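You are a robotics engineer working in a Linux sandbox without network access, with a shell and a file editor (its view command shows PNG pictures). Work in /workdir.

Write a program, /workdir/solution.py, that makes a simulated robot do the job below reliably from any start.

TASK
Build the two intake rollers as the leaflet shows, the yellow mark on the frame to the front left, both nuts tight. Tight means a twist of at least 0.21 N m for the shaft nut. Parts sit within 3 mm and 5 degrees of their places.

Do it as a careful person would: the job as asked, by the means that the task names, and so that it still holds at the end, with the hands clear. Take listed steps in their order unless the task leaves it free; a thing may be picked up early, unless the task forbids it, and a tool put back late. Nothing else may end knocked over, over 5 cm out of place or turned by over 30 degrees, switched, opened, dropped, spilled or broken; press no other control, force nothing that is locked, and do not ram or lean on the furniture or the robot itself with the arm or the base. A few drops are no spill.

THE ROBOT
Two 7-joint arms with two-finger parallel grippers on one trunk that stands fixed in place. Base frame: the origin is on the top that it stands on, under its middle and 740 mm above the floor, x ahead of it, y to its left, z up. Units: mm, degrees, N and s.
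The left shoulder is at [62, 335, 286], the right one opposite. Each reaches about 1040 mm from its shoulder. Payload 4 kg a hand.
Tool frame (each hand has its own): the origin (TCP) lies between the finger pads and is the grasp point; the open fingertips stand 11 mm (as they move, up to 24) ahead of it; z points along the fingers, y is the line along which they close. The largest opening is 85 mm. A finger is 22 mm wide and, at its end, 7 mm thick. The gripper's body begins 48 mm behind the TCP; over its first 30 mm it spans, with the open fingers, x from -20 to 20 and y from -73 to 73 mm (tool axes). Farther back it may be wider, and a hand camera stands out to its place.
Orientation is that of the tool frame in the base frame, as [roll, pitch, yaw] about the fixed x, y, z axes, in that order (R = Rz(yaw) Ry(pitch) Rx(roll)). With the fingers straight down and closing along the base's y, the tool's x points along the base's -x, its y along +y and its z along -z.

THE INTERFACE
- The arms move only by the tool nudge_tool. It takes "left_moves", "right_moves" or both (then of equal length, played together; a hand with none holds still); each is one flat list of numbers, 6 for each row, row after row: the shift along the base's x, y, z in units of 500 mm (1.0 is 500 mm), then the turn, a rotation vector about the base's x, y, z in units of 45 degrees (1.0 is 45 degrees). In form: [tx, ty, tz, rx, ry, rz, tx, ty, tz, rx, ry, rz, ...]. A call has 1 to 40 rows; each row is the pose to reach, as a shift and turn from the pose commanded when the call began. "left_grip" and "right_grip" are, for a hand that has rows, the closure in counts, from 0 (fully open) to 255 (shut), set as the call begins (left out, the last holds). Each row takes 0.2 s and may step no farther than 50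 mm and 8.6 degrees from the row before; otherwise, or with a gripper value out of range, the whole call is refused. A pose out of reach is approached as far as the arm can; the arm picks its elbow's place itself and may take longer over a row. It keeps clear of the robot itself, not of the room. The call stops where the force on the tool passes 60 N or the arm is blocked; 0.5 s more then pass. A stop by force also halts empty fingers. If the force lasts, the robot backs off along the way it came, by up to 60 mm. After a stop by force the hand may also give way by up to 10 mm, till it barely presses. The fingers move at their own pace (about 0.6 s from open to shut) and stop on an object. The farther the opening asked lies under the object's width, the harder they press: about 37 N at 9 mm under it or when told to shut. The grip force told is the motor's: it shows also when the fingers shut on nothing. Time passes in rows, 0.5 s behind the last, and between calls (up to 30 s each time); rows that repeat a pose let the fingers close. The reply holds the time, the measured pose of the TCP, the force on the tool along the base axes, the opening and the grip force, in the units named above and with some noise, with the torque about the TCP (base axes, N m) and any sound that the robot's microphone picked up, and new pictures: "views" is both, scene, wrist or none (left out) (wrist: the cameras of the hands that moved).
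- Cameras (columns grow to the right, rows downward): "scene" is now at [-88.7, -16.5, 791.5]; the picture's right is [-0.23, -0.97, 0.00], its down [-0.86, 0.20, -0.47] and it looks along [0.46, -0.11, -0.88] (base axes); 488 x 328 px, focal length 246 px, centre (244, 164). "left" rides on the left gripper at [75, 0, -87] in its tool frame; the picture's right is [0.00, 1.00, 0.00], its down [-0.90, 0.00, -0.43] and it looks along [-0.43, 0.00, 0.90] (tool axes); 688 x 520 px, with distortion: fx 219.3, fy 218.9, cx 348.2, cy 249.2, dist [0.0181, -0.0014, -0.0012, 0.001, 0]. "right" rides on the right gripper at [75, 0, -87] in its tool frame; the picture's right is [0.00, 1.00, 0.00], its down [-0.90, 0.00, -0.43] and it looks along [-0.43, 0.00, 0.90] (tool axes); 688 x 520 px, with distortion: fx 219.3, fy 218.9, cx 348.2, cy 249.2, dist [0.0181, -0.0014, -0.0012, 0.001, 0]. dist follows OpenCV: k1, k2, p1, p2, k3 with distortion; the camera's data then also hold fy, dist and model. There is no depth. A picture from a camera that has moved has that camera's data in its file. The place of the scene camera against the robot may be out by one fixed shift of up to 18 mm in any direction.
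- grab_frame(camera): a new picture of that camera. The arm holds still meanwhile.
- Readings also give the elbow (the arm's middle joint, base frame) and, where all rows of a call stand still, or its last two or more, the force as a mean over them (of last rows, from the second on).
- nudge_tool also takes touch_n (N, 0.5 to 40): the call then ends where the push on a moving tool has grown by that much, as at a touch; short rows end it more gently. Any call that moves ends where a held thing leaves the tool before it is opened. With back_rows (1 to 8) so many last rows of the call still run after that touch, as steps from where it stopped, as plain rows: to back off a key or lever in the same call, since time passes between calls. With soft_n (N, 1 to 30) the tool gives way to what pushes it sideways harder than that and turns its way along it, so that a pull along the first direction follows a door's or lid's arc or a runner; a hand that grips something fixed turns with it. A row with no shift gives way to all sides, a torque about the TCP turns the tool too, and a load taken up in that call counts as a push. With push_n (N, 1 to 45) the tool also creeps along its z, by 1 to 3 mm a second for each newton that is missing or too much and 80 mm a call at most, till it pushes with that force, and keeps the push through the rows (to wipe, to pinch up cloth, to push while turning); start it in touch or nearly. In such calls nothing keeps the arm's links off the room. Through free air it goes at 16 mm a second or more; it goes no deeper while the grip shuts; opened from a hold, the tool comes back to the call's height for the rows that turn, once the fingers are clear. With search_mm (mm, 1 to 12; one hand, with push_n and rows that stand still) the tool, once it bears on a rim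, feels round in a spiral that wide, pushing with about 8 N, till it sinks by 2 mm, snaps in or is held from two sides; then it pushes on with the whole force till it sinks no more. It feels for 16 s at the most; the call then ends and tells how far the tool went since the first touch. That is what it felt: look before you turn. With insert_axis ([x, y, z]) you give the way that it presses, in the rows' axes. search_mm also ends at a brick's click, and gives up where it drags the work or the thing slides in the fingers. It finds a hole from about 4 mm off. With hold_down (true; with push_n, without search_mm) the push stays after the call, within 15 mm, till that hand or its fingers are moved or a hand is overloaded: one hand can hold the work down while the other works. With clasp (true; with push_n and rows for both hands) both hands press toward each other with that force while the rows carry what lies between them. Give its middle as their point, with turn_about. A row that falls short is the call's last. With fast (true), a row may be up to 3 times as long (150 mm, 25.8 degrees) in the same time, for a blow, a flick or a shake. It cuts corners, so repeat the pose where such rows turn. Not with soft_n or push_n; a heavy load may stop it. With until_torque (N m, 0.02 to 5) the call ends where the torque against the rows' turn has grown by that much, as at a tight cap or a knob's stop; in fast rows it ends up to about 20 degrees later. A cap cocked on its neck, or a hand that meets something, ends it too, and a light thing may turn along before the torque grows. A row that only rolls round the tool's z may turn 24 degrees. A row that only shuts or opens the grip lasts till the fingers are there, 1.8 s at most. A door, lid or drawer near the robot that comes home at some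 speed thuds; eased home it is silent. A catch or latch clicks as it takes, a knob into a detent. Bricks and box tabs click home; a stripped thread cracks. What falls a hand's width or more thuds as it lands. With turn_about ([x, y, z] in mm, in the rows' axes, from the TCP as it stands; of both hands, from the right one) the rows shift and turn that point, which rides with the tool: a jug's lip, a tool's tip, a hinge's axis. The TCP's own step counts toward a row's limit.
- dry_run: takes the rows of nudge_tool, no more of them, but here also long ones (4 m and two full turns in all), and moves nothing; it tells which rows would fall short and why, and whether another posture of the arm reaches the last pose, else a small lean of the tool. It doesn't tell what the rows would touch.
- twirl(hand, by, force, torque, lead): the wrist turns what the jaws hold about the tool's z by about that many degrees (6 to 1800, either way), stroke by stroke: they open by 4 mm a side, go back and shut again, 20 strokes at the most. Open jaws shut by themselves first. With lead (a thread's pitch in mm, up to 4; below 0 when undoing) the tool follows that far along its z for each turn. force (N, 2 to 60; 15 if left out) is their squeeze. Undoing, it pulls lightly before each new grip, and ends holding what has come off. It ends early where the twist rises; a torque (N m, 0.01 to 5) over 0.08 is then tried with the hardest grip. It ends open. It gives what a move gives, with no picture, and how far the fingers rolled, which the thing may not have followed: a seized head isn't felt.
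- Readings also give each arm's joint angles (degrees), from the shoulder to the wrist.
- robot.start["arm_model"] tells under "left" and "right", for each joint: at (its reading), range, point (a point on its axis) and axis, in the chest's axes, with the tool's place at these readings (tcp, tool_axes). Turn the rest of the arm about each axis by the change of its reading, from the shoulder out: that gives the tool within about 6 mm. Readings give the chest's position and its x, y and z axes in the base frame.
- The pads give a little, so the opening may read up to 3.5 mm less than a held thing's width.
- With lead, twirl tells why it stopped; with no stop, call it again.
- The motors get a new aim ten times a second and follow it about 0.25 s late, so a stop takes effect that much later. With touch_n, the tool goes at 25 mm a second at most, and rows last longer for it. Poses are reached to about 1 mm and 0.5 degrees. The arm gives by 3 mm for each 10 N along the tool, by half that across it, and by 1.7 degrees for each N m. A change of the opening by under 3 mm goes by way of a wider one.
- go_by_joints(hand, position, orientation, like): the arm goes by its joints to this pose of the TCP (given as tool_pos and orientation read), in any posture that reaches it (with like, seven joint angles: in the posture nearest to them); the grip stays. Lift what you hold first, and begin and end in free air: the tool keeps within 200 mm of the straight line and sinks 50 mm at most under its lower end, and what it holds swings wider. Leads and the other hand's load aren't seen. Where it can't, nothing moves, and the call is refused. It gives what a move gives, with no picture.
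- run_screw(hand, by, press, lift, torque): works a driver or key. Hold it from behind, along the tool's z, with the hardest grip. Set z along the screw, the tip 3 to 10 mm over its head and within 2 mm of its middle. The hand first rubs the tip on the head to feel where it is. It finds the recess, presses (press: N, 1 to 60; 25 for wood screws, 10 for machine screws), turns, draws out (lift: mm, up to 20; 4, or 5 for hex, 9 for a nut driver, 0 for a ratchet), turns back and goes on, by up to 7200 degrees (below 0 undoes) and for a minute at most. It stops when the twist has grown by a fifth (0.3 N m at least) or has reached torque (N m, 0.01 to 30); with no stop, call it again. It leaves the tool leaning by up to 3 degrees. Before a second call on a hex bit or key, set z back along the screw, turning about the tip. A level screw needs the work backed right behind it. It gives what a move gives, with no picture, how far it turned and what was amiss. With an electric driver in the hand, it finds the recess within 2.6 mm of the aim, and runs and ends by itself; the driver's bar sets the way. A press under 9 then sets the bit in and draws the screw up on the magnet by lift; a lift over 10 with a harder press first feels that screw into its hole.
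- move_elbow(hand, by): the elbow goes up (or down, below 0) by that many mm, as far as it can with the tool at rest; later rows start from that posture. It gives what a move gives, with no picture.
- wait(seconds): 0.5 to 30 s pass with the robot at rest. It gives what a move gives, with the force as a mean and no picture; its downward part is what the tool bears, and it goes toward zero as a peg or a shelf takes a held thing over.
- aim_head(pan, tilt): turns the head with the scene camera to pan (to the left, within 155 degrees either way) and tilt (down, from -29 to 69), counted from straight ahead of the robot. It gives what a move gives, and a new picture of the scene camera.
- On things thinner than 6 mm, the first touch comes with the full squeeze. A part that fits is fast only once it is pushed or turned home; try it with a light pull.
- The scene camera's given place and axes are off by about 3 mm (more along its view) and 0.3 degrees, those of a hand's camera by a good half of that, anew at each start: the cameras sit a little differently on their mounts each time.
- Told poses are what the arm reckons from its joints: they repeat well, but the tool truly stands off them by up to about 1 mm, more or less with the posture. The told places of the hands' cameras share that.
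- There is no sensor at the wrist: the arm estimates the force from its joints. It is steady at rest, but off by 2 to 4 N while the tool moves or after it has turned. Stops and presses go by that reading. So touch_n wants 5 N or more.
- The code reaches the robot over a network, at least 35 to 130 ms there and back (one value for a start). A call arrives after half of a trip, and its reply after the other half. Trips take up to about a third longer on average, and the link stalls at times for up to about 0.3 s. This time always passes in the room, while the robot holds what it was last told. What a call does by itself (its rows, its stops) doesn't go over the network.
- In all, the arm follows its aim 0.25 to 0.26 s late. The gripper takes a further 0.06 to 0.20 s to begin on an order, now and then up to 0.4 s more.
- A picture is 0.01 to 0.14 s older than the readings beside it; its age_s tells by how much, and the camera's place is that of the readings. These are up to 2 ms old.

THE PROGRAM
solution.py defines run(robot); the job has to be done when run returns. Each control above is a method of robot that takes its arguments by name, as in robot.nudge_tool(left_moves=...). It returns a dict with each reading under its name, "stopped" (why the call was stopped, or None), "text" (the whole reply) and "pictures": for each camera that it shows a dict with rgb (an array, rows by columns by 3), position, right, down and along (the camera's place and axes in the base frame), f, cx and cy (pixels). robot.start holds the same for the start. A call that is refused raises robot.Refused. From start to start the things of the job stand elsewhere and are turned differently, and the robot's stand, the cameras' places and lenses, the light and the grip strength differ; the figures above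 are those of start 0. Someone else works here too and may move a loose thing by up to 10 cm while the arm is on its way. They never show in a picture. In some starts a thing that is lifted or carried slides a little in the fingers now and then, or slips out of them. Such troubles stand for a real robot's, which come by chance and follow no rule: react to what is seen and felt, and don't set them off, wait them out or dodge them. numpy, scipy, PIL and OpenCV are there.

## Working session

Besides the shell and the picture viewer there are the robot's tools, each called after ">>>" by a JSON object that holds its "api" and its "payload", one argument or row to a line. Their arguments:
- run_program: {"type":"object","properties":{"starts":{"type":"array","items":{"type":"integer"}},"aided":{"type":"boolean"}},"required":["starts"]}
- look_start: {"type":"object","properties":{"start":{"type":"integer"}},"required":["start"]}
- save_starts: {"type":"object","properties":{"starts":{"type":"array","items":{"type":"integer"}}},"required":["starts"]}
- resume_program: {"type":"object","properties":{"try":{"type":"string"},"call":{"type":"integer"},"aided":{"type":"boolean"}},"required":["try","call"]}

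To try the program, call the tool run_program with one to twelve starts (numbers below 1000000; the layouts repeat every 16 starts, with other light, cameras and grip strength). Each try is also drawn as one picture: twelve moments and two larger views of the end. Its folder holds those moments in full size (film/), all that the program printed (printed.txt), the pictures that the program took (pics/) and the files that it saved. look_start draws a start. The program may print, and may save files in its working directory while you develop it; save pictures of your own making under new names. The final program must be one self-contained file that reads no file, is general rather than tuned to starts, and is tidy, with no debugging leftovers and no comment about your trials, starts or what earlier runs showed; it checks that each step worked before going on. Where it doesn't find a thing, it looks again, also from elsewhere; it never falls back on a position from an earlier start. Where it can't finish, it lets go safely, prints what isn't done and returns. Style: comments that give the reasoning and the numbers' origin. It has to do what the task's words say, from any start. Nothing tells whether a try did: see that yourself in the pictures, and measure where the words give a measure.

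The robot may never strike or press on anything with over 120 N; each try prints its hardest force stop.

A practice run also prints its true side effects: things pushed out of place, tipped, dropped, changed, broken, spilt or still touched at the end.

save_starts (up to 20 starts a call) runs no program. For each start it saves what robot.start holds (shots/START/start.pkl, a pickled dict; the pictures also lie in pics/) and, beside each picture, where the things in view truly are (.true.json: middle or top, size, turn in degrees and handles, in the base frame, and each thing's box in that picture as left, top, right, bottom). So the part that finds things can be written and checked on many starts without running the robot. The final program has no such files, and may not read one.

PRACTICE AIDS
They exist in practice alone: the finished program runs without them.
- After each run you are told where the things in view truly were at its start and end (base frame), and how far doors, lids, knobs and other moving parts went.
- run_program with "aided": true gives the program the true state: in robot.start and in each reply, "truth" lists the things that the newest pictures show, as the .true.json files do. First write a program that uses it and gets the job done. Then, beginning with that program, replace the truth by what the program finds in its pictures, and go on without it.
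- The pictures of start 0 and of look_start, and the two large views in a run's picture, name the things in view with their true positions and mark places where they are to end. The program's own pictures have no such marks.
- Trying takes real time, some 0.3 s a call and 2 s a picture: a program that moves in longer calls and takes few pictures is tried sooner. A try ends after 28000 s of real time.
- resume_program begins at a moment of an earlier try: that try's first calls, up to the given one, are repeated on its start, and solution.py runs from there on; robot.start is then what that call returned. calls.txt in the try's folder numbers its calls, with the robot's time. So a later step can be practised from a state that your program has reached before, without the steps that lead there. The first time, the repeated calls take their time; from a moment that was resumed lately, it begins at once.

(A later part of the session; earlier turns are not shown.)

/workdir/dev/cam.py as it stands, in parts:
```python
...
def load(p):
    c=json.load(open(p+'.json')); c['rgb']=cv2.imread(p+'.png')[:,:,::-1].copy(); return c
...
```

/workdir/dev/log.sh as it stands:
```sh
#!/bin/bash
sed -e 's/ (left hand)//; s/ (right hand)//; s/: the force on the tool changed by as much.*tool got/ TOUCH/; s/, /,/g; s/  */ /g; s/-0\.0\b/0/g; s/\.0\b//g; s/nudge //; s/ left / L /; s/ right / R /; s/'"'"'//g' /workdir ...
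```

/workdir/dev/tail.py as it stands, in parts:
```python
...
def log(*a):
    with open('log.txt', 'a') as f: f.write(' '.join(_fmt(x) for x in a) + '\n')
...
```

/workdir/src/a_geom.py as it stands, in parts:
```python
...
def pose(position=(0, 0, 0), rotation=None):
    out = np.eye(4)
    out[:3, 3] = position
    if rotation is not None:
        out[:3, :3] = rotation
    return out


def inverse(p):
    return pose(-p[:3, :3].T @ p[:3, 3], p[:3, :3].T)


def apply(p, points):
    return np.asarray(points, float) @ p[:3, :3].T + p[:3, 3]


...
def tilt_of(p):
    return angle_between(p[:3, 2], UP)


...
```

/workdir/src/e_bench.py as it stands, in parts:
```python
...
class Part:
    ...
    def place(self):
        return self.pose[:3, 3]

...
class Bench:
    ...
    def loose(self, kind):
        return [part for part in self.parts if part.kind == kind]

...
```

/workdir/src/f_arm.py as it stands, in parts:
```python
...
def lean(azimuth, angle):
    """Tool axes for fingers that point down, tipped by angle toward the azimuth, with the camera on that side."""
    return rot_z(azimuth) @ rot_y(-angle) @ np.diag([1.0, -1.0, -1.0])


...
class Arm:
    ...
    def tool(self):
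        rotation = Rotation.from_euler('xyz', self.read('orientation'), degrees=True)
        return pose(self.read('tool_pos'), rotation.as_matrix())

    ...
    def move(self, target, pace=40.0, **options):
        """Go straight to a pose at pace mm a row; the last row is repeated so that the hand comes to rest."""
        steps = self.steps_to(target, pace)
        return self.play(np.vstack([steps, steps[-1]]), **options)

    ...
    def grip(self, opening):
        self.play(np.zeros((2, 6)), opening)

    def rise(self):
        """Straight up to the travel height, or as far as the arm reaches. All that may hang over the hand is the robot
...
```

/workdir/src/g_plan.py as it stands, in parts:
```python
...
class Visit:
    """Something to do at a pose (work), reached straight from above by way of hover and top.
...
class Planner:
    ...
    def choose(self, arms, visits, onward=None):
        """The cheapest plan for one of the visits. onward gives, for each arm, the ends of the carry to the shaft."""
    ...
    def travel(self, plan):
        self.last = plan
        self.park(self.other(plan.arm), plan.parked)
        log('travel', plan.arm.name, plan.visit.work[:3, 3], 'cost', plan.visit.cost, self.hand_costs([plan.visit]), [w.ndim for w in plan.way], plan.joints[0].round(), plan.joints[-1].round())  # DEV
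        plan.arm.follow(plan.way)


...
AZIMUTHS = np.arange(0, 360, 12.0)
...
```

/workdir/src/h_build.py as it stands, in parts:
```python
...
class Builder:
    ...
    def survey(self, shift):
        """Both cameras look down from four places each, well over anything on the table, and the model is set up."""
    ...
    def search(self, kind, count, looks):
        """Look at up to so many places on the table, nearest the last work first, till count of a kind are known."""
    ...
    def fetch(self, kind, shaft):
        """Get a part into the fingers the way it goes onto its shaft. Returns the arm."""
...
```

>>> {"api": "run_program", "payload": {
  "starts": [32,33,34,35]
}}

```text
start 32: the program ran to its end; ended at 1189 s after 451 calls; force stops 0; side effects: none; picture: runs/025_start32/film.png
truly, at the start (base frame, mm): long spacer middle [500.0, -262.0, 11.0], turned 45.0 degrees; green intake wheel middle [553.0, -115.0, 21.0], turned -72.0 degrees; short spacer middle [162.0, -113.0, 6.0], turned -4.0 degrees; orange intake wheel middle [801.0, 183.0, 19.0], turned -130.0 degrees; short spacer middle [437.0, 145.0, 12.0], turned 51.0 degrees; green intake wheel middle [538.0, 217.0, 21.0], turned -111.0 degrees; short spacer middle [173.0, -190.0, 18.0], turned -107.0 degrees; short spacer middle [568.0, 66.0, 18.0], turned -87.0 degrees; orange intake wheel middle [332.0, -368.0, 21.0], turned -171.0 degrees; short spacer middle [252.0, -384.0, 18.0], turned -139.0 degrees; green intake wheel middle [488.0, -164.0, 21.0], turned 68.0 degrees; short spacer middle [723.0, 350.0, 6.0], turned -34.0 degrees; orange intake wheel middle [657.0, -56.0, 21.0], turned 144.0 degrees; long spacer middle [754.0, 256.0, 13.0], turned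 97.0 degrees; side plate middle [198.0, -290.0, 26.0], turned 135.0 degrees; shaft nut middle [647.0, 258.0, 19.0], turned 45.0 degrees
truly, at the end (base frame, mm): green intake wheel middle [410.0, -78.0, 63.0], turned -15.0 degrees; orange intake wheel middle [488.0, 0.0, 114.0], turned -135.0 degrees; green intake wheel middle [410.0, -78.0, 126.0], turned -135.0 degrees; orange intake wheel middle [410.0, -78.0, 95.0], turned 165.0 degrees; green intake wheel middle [488.0, 0.0, 82.0], turned 105.0 degrees; orange intake wheel middle [488.0, 0.0, 51.0], turned 163.0 degrees; side plate middle [449.0, -40.0, 154.0], turned -135.0 degrees; shaft nut middle [488.0, 0.0, 165.0], turned -14.0 degrees; shaft nut middle [410.0, -78.0, 165.0], turned 120.0 degrees
short spacer: the fingers did not close on the part
green wheel: the part slipped out of the fingers
Both rollers are built and both nuts are tight.

start 33: the program ran to its end; ended at 1112 s after 435 calls; force stops 0; side effects: none; picture: runs/025_start33/film.png
truly, at the start (base frame, mm): long spacer middle [570.0, 99.0, 24.0], turned 19.0 degrees; green intake wheel middle [420.0, -75.0, 21.0], turned 107.0 degrees; short spacer middle [644.0, 215.0, 18.0], turned -24.0 degrees; orange intake wheel middle [582.0, 419.0, 21.0], turned 140.0 degrees; short spacer middle [697.0, 379.0, 6.0], turned 54.0 degrees; green intake wheel middle [475.0, 539.0, 10.0], turned -94.0 degrees; short spacer middle [634.0, 27.0, 18.0], turned -47.0 degrees; short spacer middle [645.0, 153.0, 18.0], turned -44.0 degrees; orange intake wheel middle [654.0, -68.0, 21.0], turned -111.0 degrees; short spacer middle [477.0, -173.0, 18.0], turned 16.0 degrees; green intake wheel middle [679.0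, -203.0, 17.0], turned 147.0 degrees; short spacer middle [349.0, 257.0, 6.0], turned -116.0 degrees; orange intake wheel middle [603.0, 320.0, 21.0], turned 63.0 degrees; long spacer middle [331.0, 300.0, 11.0], turned 91.0 degrees; side plate middle [495.0, -265.0, 26.0], turned -180.0 degrees; shaft nut middle [406.0, 449.0, 19.0], turned -164.0 degrees
truly, at the end (base frame, mm): green intake wheel middle [495.0, 145.0, 82.0], turned 90.0 degrees; orange intake wheel middle [495.0, 145.0, 114.0], turned 90.0 degrees; green intake wheel middle [495.0, 35.0, 126.0], turned -150.0 degrees; orange intake wheel middle [495.0, 145.0, 51.0], turned -90.0 degrees; green intake wheel middle [495.0, 35.0, 63.0], turned -149.0 degrees; orange intake wheel middle [495.0, 35.0, 95.0], turned 30.0 degrees; side plate middle [495.0, 90.0, 154.0], turned -90.0 degrees; shaft nut middle [495.0, 35.0, 165.0], turned 72.0 degrees; shaft nut middle [495.0, 145.0, 165.0], turned -168.0 degrees
short spacer: the fingers did not close on the part
shaft nut: the part slipped out of the fingers
Both rollers are built and both nuts are tight.

start 34: the program ran to its end; ended at 1854 s after 1101 calls; force stops 0; side effects: ir short b2 on the floor; picture: runs/025_start34/film.png
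truly, at the start (base frame, mm): long spacer middle [466.0, -324.0, 13.0], turned -179.0 degrees; green intake wheel middle [518.0, -78.0, 21.0], turned 176.0 degrees; short spacer middle [560.0, -322.0, 11.0], turned -3.0 degrees; orange intake wheel middle [390.0, 533.0, 10.0], turned -92.0 degrees; short spacer middle [534.0, 319.0, 18.0], turned -167.0 degrees; green intake wheel middle [398.0, 322.0, 21.0], turned -117.0 degrees; short spacer middle [549.0, 227.0, 18.0], turned 14.0 degrees; orange intake wheel middle [625.0, -2.0, 21.0], turned -43.0 degrees; short spacer middle [674.0, -110.0, 12.0], turned -81.0 degrees; green intake wheel middle [377.0, -175.0, 21.0], turned 55.0 degrees; short spacer middle [450.0, 213.0, 18.0], turned 108.0 degrees; orange intake wheel middle [675.0, 395.0, 18.0], turned -140.0 degrees; long spacer middle [323.0, 438.0, 13.0], turned -145.0 degrees; side plate middle [495.0, -265.0, 26.0], turned 180.0 degrees; shaft nut middle [417.0, 457.0, 19.0], turned -143.0 degrees; shaft nut middle [500.0, 440.0, 19.0], turned 90.0 degrees
truly, at the end (base frame, mm): long spacer middle [466.0, -324.0, 13.0], turned -179.0 degrees; green intake wheel middle [495.0, 35.0, 63.0], turned -150.0 degrees; orange intake wheel middle [495.0, 145.0, 114.0], turned -150.0 degrees; green intake wheel middle [495.0, 145.0, 82.0], turned -150.0 degrees; orange intake wheel middle [495.0, 145.0, 51.0], turned -30.0 degrees; green intake wheel middle [495.0, 35.0, 127.0], turned 89.0 degrees; orange intake wheel middle [495.0, 35.0, 95.0], turned -153.0 degrees; side plate middle [495.0, -265.0, 26.0], turned 180.0 degrees; shaft nut middle [417.0, 457.0, 19.0], turned -143.0 degrees; shaft nut middle [500.0, 440.0, 19.0], turned 90.0 degrees
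green wheel: the part slipped out of the fingers
short spacer: the part slipped out of the fingers
short spacer: no such part is to be seen on the table
short spacer: no such part is to be seen on the table
short spacer: no such part is to be seen on the table
short spacer: no such part is to be seen on the table
short spacer: no such part is to be seen on the table
short spacer: no such part is to be seen on the table
short spacer: no such part is to be seen on the table
short spacer: no such part is to be seen on the table
Stopping: the short spacer could not be put on.
Not done: short spacer on the shaft at the yellow mark; long spacer on the other shaft; side plate on the shaft at the yellow mark; shaft nut on the shaft at the yellow mark; shaft nut on the other shaft; tightening the nut on the shaft at the yellow mark; tightening the nut on the other shaft.

start 35: the program ran to its end; ended at 1071 s after 395 calls; force stops 0; side effects: none; picture: runs/025_start35/film.png
truly, at the start (base frame, mm): long spacer middle [679.0, -60.0, 13.0], turned -34.0 degrees; green intake wheel middle [420.0, -75.0, 21.0], turned 107.0 degrees; short spacer middle [550.0, -170.0, 18.0], turned 14.0 degrees; orange intake wheel middle [464.0, 270.0, 21.0], turned 32.0 degrees; short spacer middle [351.0, 445.0, 6.0], turned 79.0 degrees; green intake wheel middle [320.0, 374.0, 10.0], turned 2.0 degrees; short spacer middle [570.0, 152.0, 18.0], turned -71.0 degrees; short spacer middle [581.0, 84.0, 18.0], turned -127.0 degrees; orange intake wheel middle [469.0, -361.0, 10.0], turned 100.0 degrees; short spacer middle [639.0, 115.0, 18.0], turned 13.0 degrees; green intake wheel middle [632.0, -234.0, 21.0], turned 125.0 degrees; short spacer middle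 [317.0, 527.0, 6.0], turned 104.0 degrees; orange intake wheel middle [556.0, 374.0, 21.0], turned -102.0 degrees; long spacer middle [632.0, 219.0, 24.0], turned -67.0 degrees; side plate middle [495.0, -265.0, 26.0], turned 180.0 degrees; shaft nut middle [425.0, 440.0, 19.0], turned 90.0 degrees
truly, at the end (base frame, mm): green intake wheel middle [495.0, 35.0, 63.0], turned 91.0 degrees; orange intake wheel middle [495.0, 145.0, 51.0], turned 29.0 degrees; green intake wheel middle [495.0, 35.0, 126.0], turned -90.0 degrees; orange intake wheel middle [495.0, 35.0, 95.0], turned 150.0 degrees; green intake wheel middle [495.0, 145.0, 82.0], turned 150.0 degrees; orange intake wheel middle [495.0, 145.0, 114.0], turned -149.0 degrees; side plate middle [495.0, 90.0, 154.0], turned -90.0 degrees; shaft nut middle [495.0, 145.0, 165.0], turned -7.0 degrees; shaft nut middle [495.0, 35.0, 165.0], turned 57.0 degrees
orange wheel: the fingers did not close on the part
Both rollers are built and both nuts are tight.
```

```bash
cd /workdir/dev; ./log.sh 025_start34 > /tmp/l34.txt; grep -n "TROUBLE" /tmp/l34.txt | head -5; n=$(grep -n "TROUBLE" /tmp/l34.txt | sed -n 2p | cut -d: -f1); sed -n "$((n-30)),$((n+12))p" /tmp/l34.txt | cut -c1-260
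```

```text
261:== TROUBLE green the part slipped out of the fingers
350:== TROUBLE short the part slipped out of the fingers
604:== TROUBLE short no such part is to be seen on the table
761:== TROUBLE short no such part is to be seen on the table
956:== TROUBLE short no such part is to be seen on the table
held short [-6.9 -0.4 19.2] moved [0.4 0.2 3] [1 2.3 -0.5] 0.55
tip shares (0.92 0.95 0.59 0.39)
tip [-0.5 0.2 0]
#208 t387 R 6 [-2.5 0.9 -22.2 -1.4 -2.2 0.6] {touch_n: 8} -> [488 37.9 182.7] F [0.2 -0.2 -1] op 21.50
#209 t389 R 7 [0.1 -0.2 -17.2 -0.1 -0.2 -0.3] {touch_n: 6} -> [488.2 38.2 165.9] F [-0.8 0.4 -1.2] op 21.50
entry [0.1 0.3] -6.60 [-0.8 0.4 -1.2]
#210 t391 R 8 [0 0 -32.2 0 0 0] {touch_n: 10} -> [487.6 38.1 133.5] F [-0.6 -0.6 2.2] op 21.50
seat -0.16 [-0.6 -0.6 2.2]
#211 t393 R 2 [0 0 0 0 0 0] {right_grip: 156} -> [487.6 38 133.4] F [-0.7 -0.9 1.9] op 33.10
#212 t394 R 3 [0 0 30 0 0 0] -> [487.8 38.5 163.9] F [0.3 -0.7 1.9] op 33.10
#213 t395 R 5 [0 0 64.1 0 0 0] -> [487.4 37.8 228.3] F [0.2 -0.9 0.7] op 33.10
== checkpoint 213 (5 4) clock 395.40 real 573
travel R [685.3 -112.2 32] cost 14.00 [0] (1 1) [12 66 0 37 -15 84 8] [12 69 0 40 -16 77 10]
#214 t401 go_by R -> [745.2 235.7 281.9] F [-0.2 0.3 3.1] op 33.10 [0.4 -0.1 0.7 0.2 -1.1 0 0.4]
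#215 t405 go_by R -> [685.7 -112.2 91.8] F [-0.1 0.5 1.2] op 33.10 [0.3 -0.2 1.5 0.5 -1.4 -0.3 0.6]
#216 t407 R 4 [-65.8 -46 0.2 -0.1 0.2 0.1] {right_grip: 167} -> [619.2 -157.9 92] F [0.6 1.2 0.8] op 29.30
#217 pic right
#218 t408 R 4 [66.1 45.7 0 0 0 0.1] -> [685.2 -112.4 92.4] F [-1.1 0.2 2.2] op 29.30
#219 pic right
board [0.3 -1.3] 0.77
found ((short [673.8 -110.7 11.7] 39.72 0.48 0.84))
travel R [683.5 -113.4 32.6] cost 0.00 [0] () [12 55 0 35 -15 91 6] [12 64 0 52 -17 66 14]
#220 t411 R 2 [-1.7 -1 -19.8 1.3 -5.5 -0.2] {right_grip: 148} -> [684.1 -113.3 72.5] F [-0.5 0.5 1.1] op 35.10
#221 t413 R 9 [-0.6 -0.1 -39.9 0.2 -0.3 -0.2] {touch_n: 8} -> [683 -113.5 32.7] F [0.6 -0.1 0.4] op 35.10
#222 t415 R 2 [0 0 0 0 0 0] {right_grip: 220} -> [683 -113.5 32.6] F [1.1 0.1 0.6] op 21.20
#223 t417 R 9 [0.5 0.1 195.4 -0.1 0.1 0.3] -> [683.1 -113.9 227.7] F [1.3 -0.1 -0.1] op 21.20
#224 pic right
held short [-8.4 0 21.2] moved [-0.2 -0.1 0.4] [-0.4 1.3 0.5] 0.68
travel R [496.8 138.4 120.5] cost 0.00 [15.7] (1) [29 42 0 72 -44 64 98] [29 50 0 78 -50 54 109]
#225 t422 go_by R -> [526.6 116.4 228.8] F [-0.5 -1.3 0.6] op 11.30 [-1.5 -0.7 -0.4 -1.4 5.7 -1.7 -11] heard: thud stopped: the held thing L the tool; the commanded pose is now the measured one
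== TROUBLE short the part slipped out of the fingers
#226 t423 R 2 [0 0 0 0 0 0] {right_grip: 157} -> [526.8 116.1 228.5] F [-0.8 -1.7 0] op 32.50 heard: thud
travel R [575.1 35 216.6] cost 32.00 [0] (2) [28 49 0 48 -15 84 94] [28 49 0 49 -15 82 94]
#227 t424 R 6 [48.3 -81.1 -0.5 -18.6 -8.5 21.5] -> [575 34.4 227.9] F [-0.7 -2 0.1] op 32.50 heard: thud
#228 t426 R 2 [0.1 0.6 -11.3 0.4 0.1 -0.2] {right_grip: 0} -> [574.6 34.9 216.6] F [0 -1.2 0.2] op 84.70
#229 pic right
board [0.4 0] 0.46
found ()
travel R [624.8 -10.5 216.6] cost 32.00 [0] (2 2) [23 47 0 51 -15 78 76] [23 48 0 52 -15 76 76]
#230 t428 R 2 [0 0 11.4 0 0 0] -> [575.2 35.3 228] F [0.2 -0.6 0.3] op 84.70
#231 t429 R 5 [49.6 -45.8 0 0.1 -0.2 -24] -> [624 -10.6 228.1] F [-0.1 -1 -1.1] op 84.70
#232 t430 R 2 [0.8 0.1 -11.5 -0.3 0 0.2] {right_grip: 0} -> [625.3 -10.5 216.3] F [1 -0.5 -0.4] op 84.70
#233 pic right
```

View /workdir/runs/025_start34/film.png

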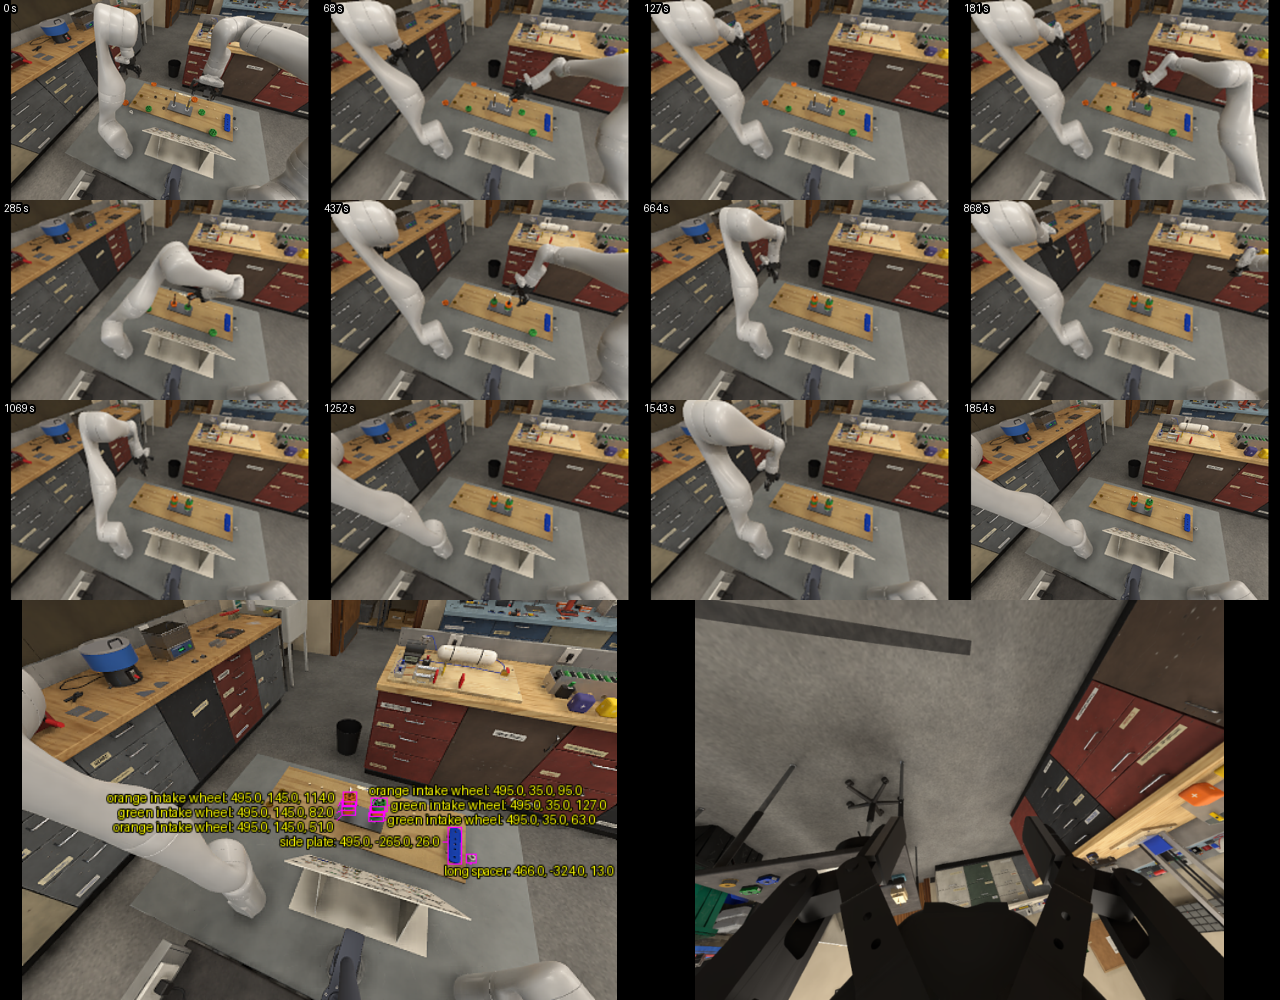

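```bash
cd /workdir/dev; for d in ../runs/0{1[0-9],2[0-5]}_start*; do t=$(basename $d); [ -f $d/log.txt ] || continue; ./log.sh $t > /tmp/l.txt 2>/dev/null; grep -n "TROUBLE.*slipped" /tmp/l.txt | cut -d: -f1 | while read n; do echo "--- $t"; sed -n "1,$((n))p" /tmp/l.txt | grep -E "^#[0-9]+ t" | tail -2 | cut -c1-150; sed -n "${n}p" /tmp/l.txt; k=$(sed -n "${n}p" /tmp/l.txt | awk '{print $3}'); sed -n "$((n+1)),$((n+60))p" /tmp/l.txt | grep "^found" | grep -m1 -o "($k [^)]*)" | head -3; done; done
```

```text
--- 020_start17
#310 t513 R 9 [0.6 0.1 186 0.5 0.1 0.2] -> [494.7 -264.6 228] F [-0.7 1.6 -1.3] op 38.10
#312 t515 go_by R -> [519.4 -11.3 226.2] F [-1.9 1.4 -0.4] op 28.40 [-4.9 -6.3 8 12.3 -4.6 -5.1 -10.8] heard: thud stopped: the held thing L the tool;
== TROUBLE plate the part slipped out of the fingers
(plate [513.7 -208.5 26] 0.00 49.93 0.76)
--- 021_start17
#284 t489 L 5 [0 -0.5 -133 -0.2 0 -0.2] -> [508.2 296.4 94.5] F [1.7 -3.1 -3.1] op 20.90
#285 t490 L 14 [0 0.6 -60.3 0.1 0.1 0.1] {touch_n: 8} -> [508.4 296.4 86.5] F [0.9 0.7 0.7] op 12.10 stopped in row 4: the held thing left the tool; t
== TROUBLE long the part slipped out of the fingers
(long [497.6 236.2 22.6] 90.00 49.38 0.90)
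--- 021_start28
#84 t152 R 2 [0 0 0 0 0 0] {right_grip: 132} -> [675.6 125.7 38.8] F [1.7 1.4 2.7] op 50.50
#85 t154 R 9 [-0.8 -0.7 189.2 0.2 -0.1 -0.2] -> [674.5 125.5 169.6] F [0.5 2.4 2] op 41.20 stopped in row 7: the held thing L the tool; the commanded 
== TROUBLE orange the part slipped out of the fingers
(orange [806.3 88.7 21.5] 0.00 54.98 1.14)
(orange [676.3 130 21.5] 0.00 23.31 1.03)
--- 021_start28
#297 t510 L 9 [0.4 -0.4 199.3 -0.1 0.3 -0.1] -> [239.7 -344 228.3] F [2 0.6 1.3] op 21.20
#299 t520 go_by L -> [589.7 11.2 214.1] F [2 -0.1 0.9] op 11.20 [17 -17.7 -6.5 25.2 4.8 -40.5 -19.3] heard: thud stopped: the held thing left the tool
== TROUBLE short the part slipped out of the fingers
(short [648 88.3 22.6] 90.00 8.77 0.86)
--- 021_start28
#427 t899 L 4 [0 -0.1 59.4 -0.1 -0.1 0.1] -> [752.3 230.1 99.8] F [-0.9 1.1 -1.6] op 27.50
#429 t901 L 3 [0 0 76.9 0 0 0] -> [752.5 229.8 176.4] F [-0.4 1.4 0.7] op 19.20 heard: thud
== TROUBLE nut the part slipped out of the fingers
(nut [707.2 212 19] 0.00 60.00 0.68)
--- 021_start29
#182 t334 L 9 [-0.4 0.1 199.6 0.1 0 -0.2] -> [428.1 536.4 228.3] F [-0.6 0.3 0.1] op 21.70
#184 t338 go_by L -> [519.2 105.8 227.6] F [-0.4 -3.3 -2] op 11.20 [-6.6 0 1.6 -0.2 0.6 -2.7 3] heard: thud stopped: the held thing left the tool; the
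== TROUBLE short the part slipped out of the fingers
(short [687.9 123.1 6.3] 0.00 0.06 0.99)
(short [531.5 274.4 18.4] 0.00 0.10 0.94)
--- 021_start29
#239 t438 R 2 [0 0 0 0 0 0] {right_grip: 132} -> [500.8 -333.3 32.8] F [-0.6 1.6 -0.4] op 50.80
#240 t440 R 9 [0.2 0.4 195.2 0 -0.3 0] -> [500.7 -332.7 227.8] F [0.6 0.8 0.8] op 40.20 heard: thud
== TROUBLE green the part slipped out of the fingers
(green [498.1 -297.1 26.3] 169.27 31.14 0.77)
--- 021_start29
#405 t733 R 2 [0 0 0 0 0 0] {right_grip: 170} -> [497.8 -263.1 41.7] F [0.8 -2.5 -0.1] op 38.10
#406 t735 R 9 [0.2 0 186.3 0 0.2 0.5] -> [498 -263.5 217.6] F [1.6 -0.8 1.7] op 28.30 stopped in row 9: the held thing L the tool; the commanded pose 
== TROUBLE plate the part slipped out of the fingers
(plate [498.2 -270.5 26] 0.00 29.22 0.97)
--- 021_start31
#260 t452 L 2 [0 0 0 0 0 0] {left_grip: 220} -> [492.4 -203 40.7] F [0.4 1.3 0.7] op 21.60
#261 t455 L 9 [0.2 0 187.3 0 0 -0.2] -> [492.4 -202.8 227.7] F [0.3 0.4 0] op 11.60 heard: thud stopped in row 9: the held thing left the tool; the co
== TROUBLE short the part slipped out of the fingers
(short [480.9 -225.2 18.4] 0.00 0.00 0.79)
--- 021_start36
#62 t118 L 2 [0 0 0 0 0 0] {left_grip: 132} -> [324.2 -326.6 38.7] F [0.4 0.4 1.6] op 50.00
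#63 t120 L 9 [-0.3 0 189.3 -0.1 -0.1 -0.4] -> [324.2 -327.1 210] F [0.6 -0.3 1.4] op 44.30 stopped in row 9: the held thing left the tool; the command
== TROUBLE green the part slipped out of the fingers
(green [326.7 -328.4 21.5] 0.00 45.14 1.04)
--- 021_start36
#76 t139 L 2 [0 0 0 0 0 0] {left_grip: 132} -> [322.9 -326 38] F [-1.3 0.6 1.2] op 50.00
#77 t142 L 9 [0.2 -0.2 190 0.1 0 0.5] -> [322.9 -325.5 228.1] F [0 0.5 -0.8] op 39.20 heard: thud
== TROUBLE green the part slipped out of the fingers
(green [325.9 -326.9 21.5] 0.00 44.54 1.05)
--- 023_start17
#268 t453 L 9 [-0.4 0.4 183.9 -0.1 0.3 0] -> [501.4 -103.4 228.1] F [-0.7 -0.5 -1.9] op 27.50
#270 t456 go_by L -> [530.5 147.8 236.4] F [1.4 2 -2.3] op 18.70 [6.3 1 1.8 -1.5 3.4 -2.1 -3.1] heard: thud stopped: the held thing left the tool; the
== TROUBLE the part slipped out of the fingers
--- 023_start17
#293 t494 R 2 [0 0 0 0 0 0] {right_grip: 198} -> [530.4 116.3 51.4] F [-1.1 -0.4 -0.7] op 29.90
#295 t496 R 9 [0 -0.1 176.6 -0.1 0 0.2] -> [530.4 115.9 228.4] F [0 -0.9 -1] op 18.70 heard: thud
== TROUBLE the part slipped out of the fingers
--- 023_start19
#195 t358 R 2 [0 0 0 0 0 0] {right_grip: 198} -> [508.9 -104.5 44.4] F [0.9 -2.5 -1.8] op 27.60
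#197 t360 R 9 [0 0.5 183.6 -0.2 0 0] -> [510.8 -103 170] F [0.7 -0.5 0.4] op 18.80 stopped in row 7: the held thing L the tool; the commanded pose is 
== TROUBLE the part slipped out of the fingers
--- 023_start28
#64 t134 go_by L -> [556.4 184.5 227.9] F [-0.4 0.3 -2.4] op 27.50 [-1.7 0 -2.7 0.2 1.3 -1.4 -0.5]
#65 t136 L 5 [0 0.2 -132.8 -0.1 0.2 -0.1] -> [556.1 185.3 95.1] F [-0.5 0.5 -1] op 16.80 heard: thud
== TROUBLE the part slipped out of the fingers
--- 023_start28
#201 t363 R 9 [-0.2 -0.4 183.7 -0.1 -0.3 0] -> [316.7 -69.1 227.4] F [-0.4 1.7 -1.6] op 27.50
#203 t371 go_by R -> [564.8 151.3 228.3] F [1.1 0.8 -1.3] op 18.80 [-0.4 0.1 -1 -0.5 1.1 0 -0.2] heard: thud
== TROUBLE the part slipped out of the fingers
--- 023_start28
#286 t512 go_by R -> [286.2 -89.8 186.8] F [-1 0.4 -1.7] op 27.50 [0.6 0.5 0.8 -0.7 0.1 0.3 0.1]
#287 t517 go_by R -> [323.5 -89 228.3] F [-0.1 1.6 -1.3] op 20.00 [0.9 0.4 1.2 -0.8 0 0.3 0.3] heard: thud stopped: the held thing L the tool; the com
== TROUBLE the part slipped out of the fingers
--- 023_start28
#332 t591 go_by R -> [484.6 -4 341.5] F [-1.1 1.6 -1] op 28.00 [-0.9 0.5 -1.5 -0.3 1 -0.3 -0.5]
#333 t593 go_by R -> [568.1 189.3 227.5] F [-0.2 1.8 -1.6] op 18.80 [0.2 0.2 0.6 -0.3 -0.5 0.4 0.3] heard: thud
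== TROUBLE the part slipped out of the fingers
--- 025_start32
#245 t471 L 2 [0 0 0 0 0 0] {left_grip: 132} -> [540.4 221.5 39.7] F [-1.9 -1 1.7] op 50.50
#246 t473 L 9 [-0.3 0.7 188.3 0.2 -0.1 -0.1] -> [540 222.8 227.7] F [-1.5 -0.9 -0.1] op 41.00 heard: thud
== TROUBLE green the part slipped out of the fingers
(green [541 216.7 21.5] 0.00 14.26 1.04)
--- 025_start33
#352 t619 L 9 [0.3 0.4 188.1 -0.3 0 -0.3] -> [475.3 461.6 228.2] F [1.9 0.3 -0.4] op 27.70
#354 t622 go_by L -> [497.9 40.9 227.9] F [-0.7 0 -0.6] op 19.10 [-1.8 -0.1 -1.9 0.4 1.3 -0.3 -0.5] heard: thud stopped: the held thing left the tool;
== TROUBLE nut the part slipped out of the fingers
(nut [538.6 178.5 35] 0.00 59.93 0.87)
--- 025_start34
#169 t322 R 2 [0 0 0 0 0 0] {right_grip: 132} -> [393.6 321.6 38.4] F [-0.1 0.6 -0.7] op 50.80
#170 t325 R 9 [-0.6 -0.8 189.6 -0.4 0 0.1] -> [392.4 320.2 228] F [0.6 0.6 -0.5] op 43.20 heard: thud stopped in row 9: the held thing L the tool; the
== TROUBLE green the part slipped out of the fingers
(green [394.5 323.6 21.5] 0.00 17.91 1.01)
--- 025_start34
#223 t417 R 9 [0.5 0.1 195.4 -0.1 0.1 0.3] -> [683.1 -113.9 227.7] F [1.3 -0.1 -0.1] op 21.20
#225 t422 go_by R -> [526.6 116.4 228.8] F [-0.5 -1.3 0.6] op 11.30 [-1.5 -0.7 -0.4 -1.4 5.7 -1.7 -11] heard: thud stopped: the held thing L the tool;
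== TROUBLE short the part slipped out of the fingers
(short [559.3 -323.4 10.4] 90.00 57.58 0.85)
```

```bash
cd /workdir/dev; cat exp3.py; cat build.py; cat mock.py | head -120
```

```text
def experiment(robot):
    global slant
    b = Builder(robot); b.survey((0, 0, 0))
    rng = np.random.default_rng(int(abs(b.bench.frame[0, 3]) * 100))
    _look = b.look; b.bench.stack_top = lambda shaft: 158.0
    def look(arm, lifted=True):
        v = _look(arm, lifted)
        log('TRUE', [(t['centre'], t.get('tilt')) for t in b.link.readings.get('truth', []) if t['name'] == 'shaft nut'])
        return v
    b.look = look
    def get():
        for attempt in range(6):
            try:
                if attempt: b.recover('nut', 0)
                return b.fetch('nut', 0)
            except Trouble as e:
                log('== TROUBLE', e); print(e)
        raise Trouble('gave up')
    arm = get()
    for p in b.bench.loose('nut'): b.other = p.place
    _loose = b.bench.loose
    b.bench.loose = lambda kind: [p for p in _loose(kind) if kind != 'nut' or np.linalg.norm(p.place - b.other) > 20]
    real = slant
    for i in range(6):
        log('== ROUND', i)
        try:
            if i % 3 == 0:
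                slant = lambda kind, where: 180 - real(kind, where) if kind == 'nut' else real(kind, where)
                b.set_down(arm); arm = get(); slant = real
                log('== NOW INVERTED'); b.set_down(arm)
            else:
                side = np.sign(apply(inverse(b.bench.board), arm.tool[:3, 3])[1])
                at = apply(b.bench.board, (rng.uniform(-110, 20), side * rng.uniform(150, 230), rng.uniform(110, 200)))
                plan = b.planner.choose([arm], [Visit(pose(at, lean(az, 55)), 40, 28, hover=0) for az in AZIMUTHS])
                b.planner.travel(plan); arm.move(plan.visit.work); arm.load = None; arm.grip(45); arm.rise()
                b.last_place = at; b.search('nut', 1, 3)
        except Trouble as e:
            slant = real; log('== TROUBLE', e); print(e); b.recover('nut', 0)
        arm = get()
        log('== GOT', i)
    b.set_down(arm)
"""build.py final | [limit=N] [resume=TRY:CALL] [exp=file]"""
import sys,glob,pickle,base64,zlib
a=dict(x.split('=') for x in sys.argv[1:] if '=' in x)
src=''.join(open(f).read() for f in sorted(glob.glob('/workdir/src/*.py')))
def loads(p):
    out=[]
    with open(p,'rb') as f:
        while True:
            try: out.append(pickle.load(f))
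            except EOFError: return out
if __name__=='__main__':
  if 'final' in sys.argv: src=''.join(l for l in src.splitlines(True) if not l.rstrip().endswith('# DEV'))
  else:
    state=None; call=0
    if 'resume' in a:
        t,call=a['resume'].split(':'); call=int(call)
        n,s=[x for x in loads(f'/workdir/runs/{t}/states.pkl') if x[0]<=int(a.get('state',call))][-1]; print('state of call',n)
        state=base64.b64encode(zlib.compress(pickle.dumps(s))).decode()
    src+=f"\nLIMIT={a.get('limit',99)}\nCALL0={call}\nREFUSED_UNCOUNTED=0\nSTATE={state!r}\n"+open('/workdir/dev/tail.py').read()
    if 'exp' in a: src+=open(a['exp']).read()
  compile(src,'solution.py','exec'); open('/workdir/solution.py','w').write(src); print(len(src.splitlines()),'lines')
from lib import *
B=pickle.load(open('/workdir/dev/B.pkl','rb'))
class Mock:
    class Refused(Exception): pass
    def __init__(s):
        s.q={h:backward(sd,pose((*p,320),lean(0,10))[None],0,1)[0] for h,sd,p in zip(('left','right'),(1,-1),SURVEY[-1])}
        s.op={'left':85,'right':85}; s.clock=0; s.start=s.reply(); s.floor={'left':0,'right':0}; s.n=0
    def reply(s):
        r=dict(stopped=None,text='',clock=s.clock)
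        for h,sd in (('left',1),('right',-1)):
            T=forward(sd,s.q[h])[2][0]; r[h+'_tool_pos']=T[:3,3]; r[h+'_orientation']=Rotation.from_matrix(T[:3,:3]).as_euler('xyz',degrees=True); r[h+'_joint angles']=s.q[h]; r[h+'_opening']=s.op[h]; r[h+'_wrist_force']=r[h+'_torque']=[0,0,0]
        return r
    def go_by_joints(s,hand,position,orientation,like):
        s.clock+=1.4+np.abs(like-s.q[hand]).max()/23; s.q[hand]=np.array(like); s.n+=1; return s.reply()
    def twirl(s,hand,**k):
        r=s.reply(); s.t=getattr(s,"t",0)+1; r["fingers rolled"]=2200 if s.t%2 else 1; r['stopped']='x'; r['text']='rose to the torque'; s.clock+=100; return r
    def nudge_tool(s,**k):
        for h,sd in (('left',1),('right',-1)):
            if h+'_moves' in k:
                rows=np.reshape(k[h+'_moves'],(-1,6))*(500,500,500,45,45,45); assert len(rows)<=40
                T=nudged(forward(sd,s.q[h])[2][0],rows[-1]); s.q[h]=backward(sd,T[None],s.q[h][2],np.sign(s.q[h][5]))[0]; s.clock+=.2*len(rows)+.6
                if (s.q[h]<JOINT_LOW).any() or (s.q[h]>JOINT_HIGH).any(): print('LIMIT',s.q[h])
                if h+'_grip' in k: s.op[h]=max(s.floor[h],np.interp(-k[h+'_grip'],-np.array(COUNTS),OPENINGS))
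        return s.reply()
class MB(Builder):
    def look(s,arm,lifted=True): return None
    def follow_frame(s,v): pass
    def inspect(s,plan):
        plan.arm.move(plan.visit.hover,opening=plan.visit.opening); return plan.visit.part
    def take(s,plan):
        s.link.robot.floor[plan.arm.name]=plan.visit.shut-.5; v=plan.visit
        c=s.planner.hand_costs([v])[0]
        if c>10 or v.cost>0 or VERB: print('   take',v.part.kind,v.part.place.round(),round(tilt_of(v.part.pose)),plan.arm.name,'cost',v.cost,round(c),plan.joints[-1].round())
        Builder.take(s,plan)
import lib
lib.locate_tip=lambda v,p:p
KN={'short spacer':'short','long spacer':'long','green intake wheel':'green','side plate':'plate','orange intake wheel':'orange','shaft nut':'nut'}
def make(i):
    m=Mock(); b=MB(m); b.bench=Bench(*B[i][:3]); b.planner=Planner(b.bench,b.arms)
    for k,p in B[i][3]:
        t=min(data.truth(i),key=lambda t:np.linalg.norm(t['centre']-p[:3,3]))
        if np.linalg.norm(t['centre']-p[:3,3])<15 and k!='plate':
            tl=abs(wrap(t['tilt'],180)); R=np.eye(3)
            if tl>80: R=rot_z(t['yaw'])@rot_y(90)
            elif tl>3:
                l=apply(inverse(b.bench.board),t['centre'])[:2]; j=np.argmax(np.abs(l)-BOARD_HALF); n=b.bench.board[:3,j]*np.sign(l[j]); R=turn(np.cross(UP,n)*tl)
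            if tl>80 and VERB: print('lying',t,p[:3,2])
            p=pose(t['centre'],R@rot_z(t['yaw']))
        elif k!='plate': p=resting(b.bench,k,p[:3,3],np.eye(3))
        b.bench.parts.append(Part(k,p))
    b.survey=lambda shift:None
    return m,b
VERB=len(sys.argv)>2
if __name__=='__main__':
  for i in eval(sys.argv[1]):
    m,b=make(i); t=time.time(); print('start',i)
    try: b.build(); b.withdraw()
    except Trouble as e:
        print("   TROUBLE",e,[len(x) for x in b.bench.stacks],[(p.place.round(),round(tilt_of(p.pose))) for p in b.bench.parts if p.kind==JOBS[b.bench.built][0]])
        if VERB: raise
    print('   clock %.0f swings %d cpu %.0f'%(m.clock,m.n,time.time()-t))
```

```bash
cd /workdir; sed -n 1,122p src/e_bench.py
```

```text
# ---------------------------------------------------------------------------------------------------------------------
# The model of the table, and finding the loose parts on it
# ---------------------------------------------------------------------------------------------------------------------

SIGHTING = 0.55         # least score of a part; in plain view one gets 0.7 to 0.95, a corner or a shadow up to 0.55
COLOURED = 0.15         # what wheels and plate get for their colour, which nothing else on the table has


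def box_distance(points, half, top, middle=(0, 0)):
    """Distance to an upright block that stands on the table; below zero inside."""
    beyond = np.c_[np.abs(points[:, :2] - middle) - half, points[:, 2] - top]
    return np.linalg.norm(np.maximum(beyond, 0), axis=1) + np.minimum(beyond.max(1), 0)


def post_distance(points, radius, top, middle=(0, 0), bottom=-100.0):
    out = np.linalg.norm(points[:, :2] - middle, axis=1) - radius
    over = np.maximum(points[:, 2] - top, bottom - points[:, 2])
    return np.hypot(np.maximum(out, 0), np.maximum(over, 0)) + np.minimum(np.maximum(out, over), 0)


def post_points(radius, bottom, top, middle):
    return np.vstack([circle(radius, z, 12, middle)[:, :3] for z in np.linspace(bottom, top, 4)])


class Part:
    """A loose part: its pose has z along the bore; score tells how sure the sighting is."""

    def __init__(self, kind, where, score=1.0):
        self.kind, self.pose, self.score = kind, where, score
        self.width = None       # the opening that the fingers read while they hold it
        self.tries = 0          # at its shaft, in that grip

    @property
    def place(self):
        return self.pose[:3, 3]

    def distance(self, points):
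        local, half = apply(inverse(self.pose), points), HEIGHT[self.kind] / 2
        if self.kind == 'plate':
            return box_distance(np.abs(local), PLATE_HALF, half)
        return post_distance(local, RADIUS[self.kind], half, bottom=-half)


class Bench:
    """All that is known of the table: the fixed things, the loose parts and what is on the shafts."""

    def __init__(self, board, frame, leaflet):
        self.board, self.frame, self.leaflet = board, frame, leaflet
        self.parts = []
        self.stacks = ([], [])

    def stack_top(self, shaft):
        return SEAT_Z + sum(HEIGHT[kind] for kind in self.stacks[shaft])

    def shaft_place(self, shaft, z=0.0):
        return apply(self.frame, (0, SHAFT_Y[shaft], z))

    def unbuilt(self, kind):
        """How many of a kind are not on the shafts yet. The plate is on both."""
        counts = [stack.count(kind) for stack in self.stacks]
        return KIT[kind] - (max(counts) if kind == 'plate' else sum(counts))

    @property
    def built(self):
        return sum(KIT[kind] - self.unbuilt(kind) for kind in KIT)

    def put(self, kind, shaft):
        for stack in self.stacks if kind == 'plate' else [self.stacks[shaft]]:
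            stack.append(kind)

    def loose(self, kind):
        return [part for part in self.parts if part.kind == kind]

    def likeliest(self, parts):
        """Of some sightings, the best: no more of a kind than can still be loose."""
        parts = sorted(parts, key=lambda part: -part.score)
        return [part for kind in KIT for part in [part for part in parts if part.kind == kind][:self.unbuilt(kind)]]

    def support(self, points, beyond=3.0):
        """Height of the surface under points. No flat part has its middle within 3 mm outside an edge."""
        on_board = (np.abs(apply(inverse(self.board), points)[..., :2]) < np.add(BOARD_HALF, beyond)).all(-1)
        on_frame = (np.abs(apply(inverse(self.frame), points)[..., :2]) < np.add(FRAME_HALF, beyond)).all(-1)
        return np.where(on_frame, FRAME_TOP, on_board * BOARD_TOP)

    def fixture_distance(self, points):
        """Distance to the pegs and rails on the board, and to the frame with all that is on it."""
        local = apply(inverse(self.board), points)
        found = [post_distance(local, PEG_RADIUS, PEG_TOP, peg) for peg in PEGS]
        found += [box_distance(local, RAIL_HALF, RAIL_TOP, rail) for rail in RAILS]
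        local = apply(inverse(self.frame), points)
        found.append(box_distance(local, FRAME_HALF, FRAME_TOP))
        for shaft, y in enumerate(SHAFT_Y):
            found += [post_distance(local, radius, top, (0, y)) for radius, top in self.profile(shaft)]
        return np.min(found, 0)

    def leaflet_distance(self, points):
        """Distance to the wedge that holds the leaflet and its stand, less 6 mm for how well its place is known."""
        x, y, z = apply(inverse(self.leaflet), points).T
        front = unit(np.array([SHEET_TOP, SHEET_FOOT - SHEET_HEAD]))
        beyond = np.max([front[0] * (x - SHEET_FOOT - 3) + front[1] * z, -x - STAND_HALF[0], z - SHEET_TOP], 0)
        aside = np.abs(y) - SHEET_HALF
        return np.hypot(np.maximum(beyond, 0), np.maximum(aside, 0)) + np.minimum(np.maximum(beyond, aside), 0) - 6

    def profile(self, shaft):
        """A shaft with its rings as (radius, top) of posts."""
        tops, z = {7.4: HEX_TOP, 4.0: TIP_Z}, SEAT_Z
        for kind in self.stacks[shaft]:
            z += HEIGHT[kind]
            tops[RADIUS.get(kind, PLATE_HALF[0])] = z
        return list(tops.items())

    def cover(self, view):
        """Mark in a picture what the leaflet and the rollers hide, so that their colours aren't taken for parts."""
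        sheet = polygon(SHEET + np.sign(SHEET - SHEET.mean(0)) * (5, 8, 4), step=20)[:, :3]
        view.cover(apply(self.leaflet, np.vstack([sheet, SHEET, rectangle(np.add(STAND_HALF, 8), 3, 6)[:, :3]])))
        for shaft, y in enumerate(SHAFT_Y):
            for radius, top in self.profile(shaft) + [(15.0, SEAT_Z)]:
                view.cover(apply(self.frame, post_points(radius + 3, SEAT_Z, top + 2, (0, y))))


def disc(radius):
    span = np.arange(-int(radius), int(radius) + 1)
```

```bash
cd /workdir/dev; cat > exp4.py <<'EOF'

def experiment(robot):
    b = Builder(robot); b.survey((0, 0, 0))
    rng = np.random.default_rng(int(abs(b.bench.parts[0].place[0]) * 100))
    left = 6
    for i in range(18):
        try:
            arm = b.fetch('short', 0)
            high = (55, 190)[i % 2]
            side = np.sign(apply(inverse(b.bench.board), arm.tool[:3, 3])[1])
            off = rng.uniform(-2, 10)
            at = apply(b.bench.board, (-150 - off, side * rng.uniform(130, 230), 12 + 6 + high))
            visits = [Visit(pose(at - lean(az, 38) @ arm.load.place, lean(az, 38)), 32, 21, hover=0, top=0) for az in AZIMUTHS]
            plan = b.planner.choose([arm], visits)
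            b.planner.travel(plan); arm.move(plan.visit.work); arm.load = None; arm.grip(35); arm.rise()
            before = [p.place for p in b.bench.loose('short')]
            b.last_place = at; b.search('short', left, 9)
            new = [p for p in b.bench.loose('short') if all(np.linalg.norm(p.place - q) > 6 for q in before)]
            if len(b.bench.loose('short')) < left: left -= 1
            print('DROP', high, round(off, 1), [(round(np.hypot(*(p.place - at)[:2])), round(tilt_of(p.pose))) for p in new])
            # take a fresh upright one next where there is one
        except Trouble as e:
            print(e); log('== TROUBLE', e)
            for arm in b.arms:
                arm.lost = None; arm.rise()
EOF
cd ..; python3 dev/build.py exp=dev/exp4.py
```

```text
2155 lines
```

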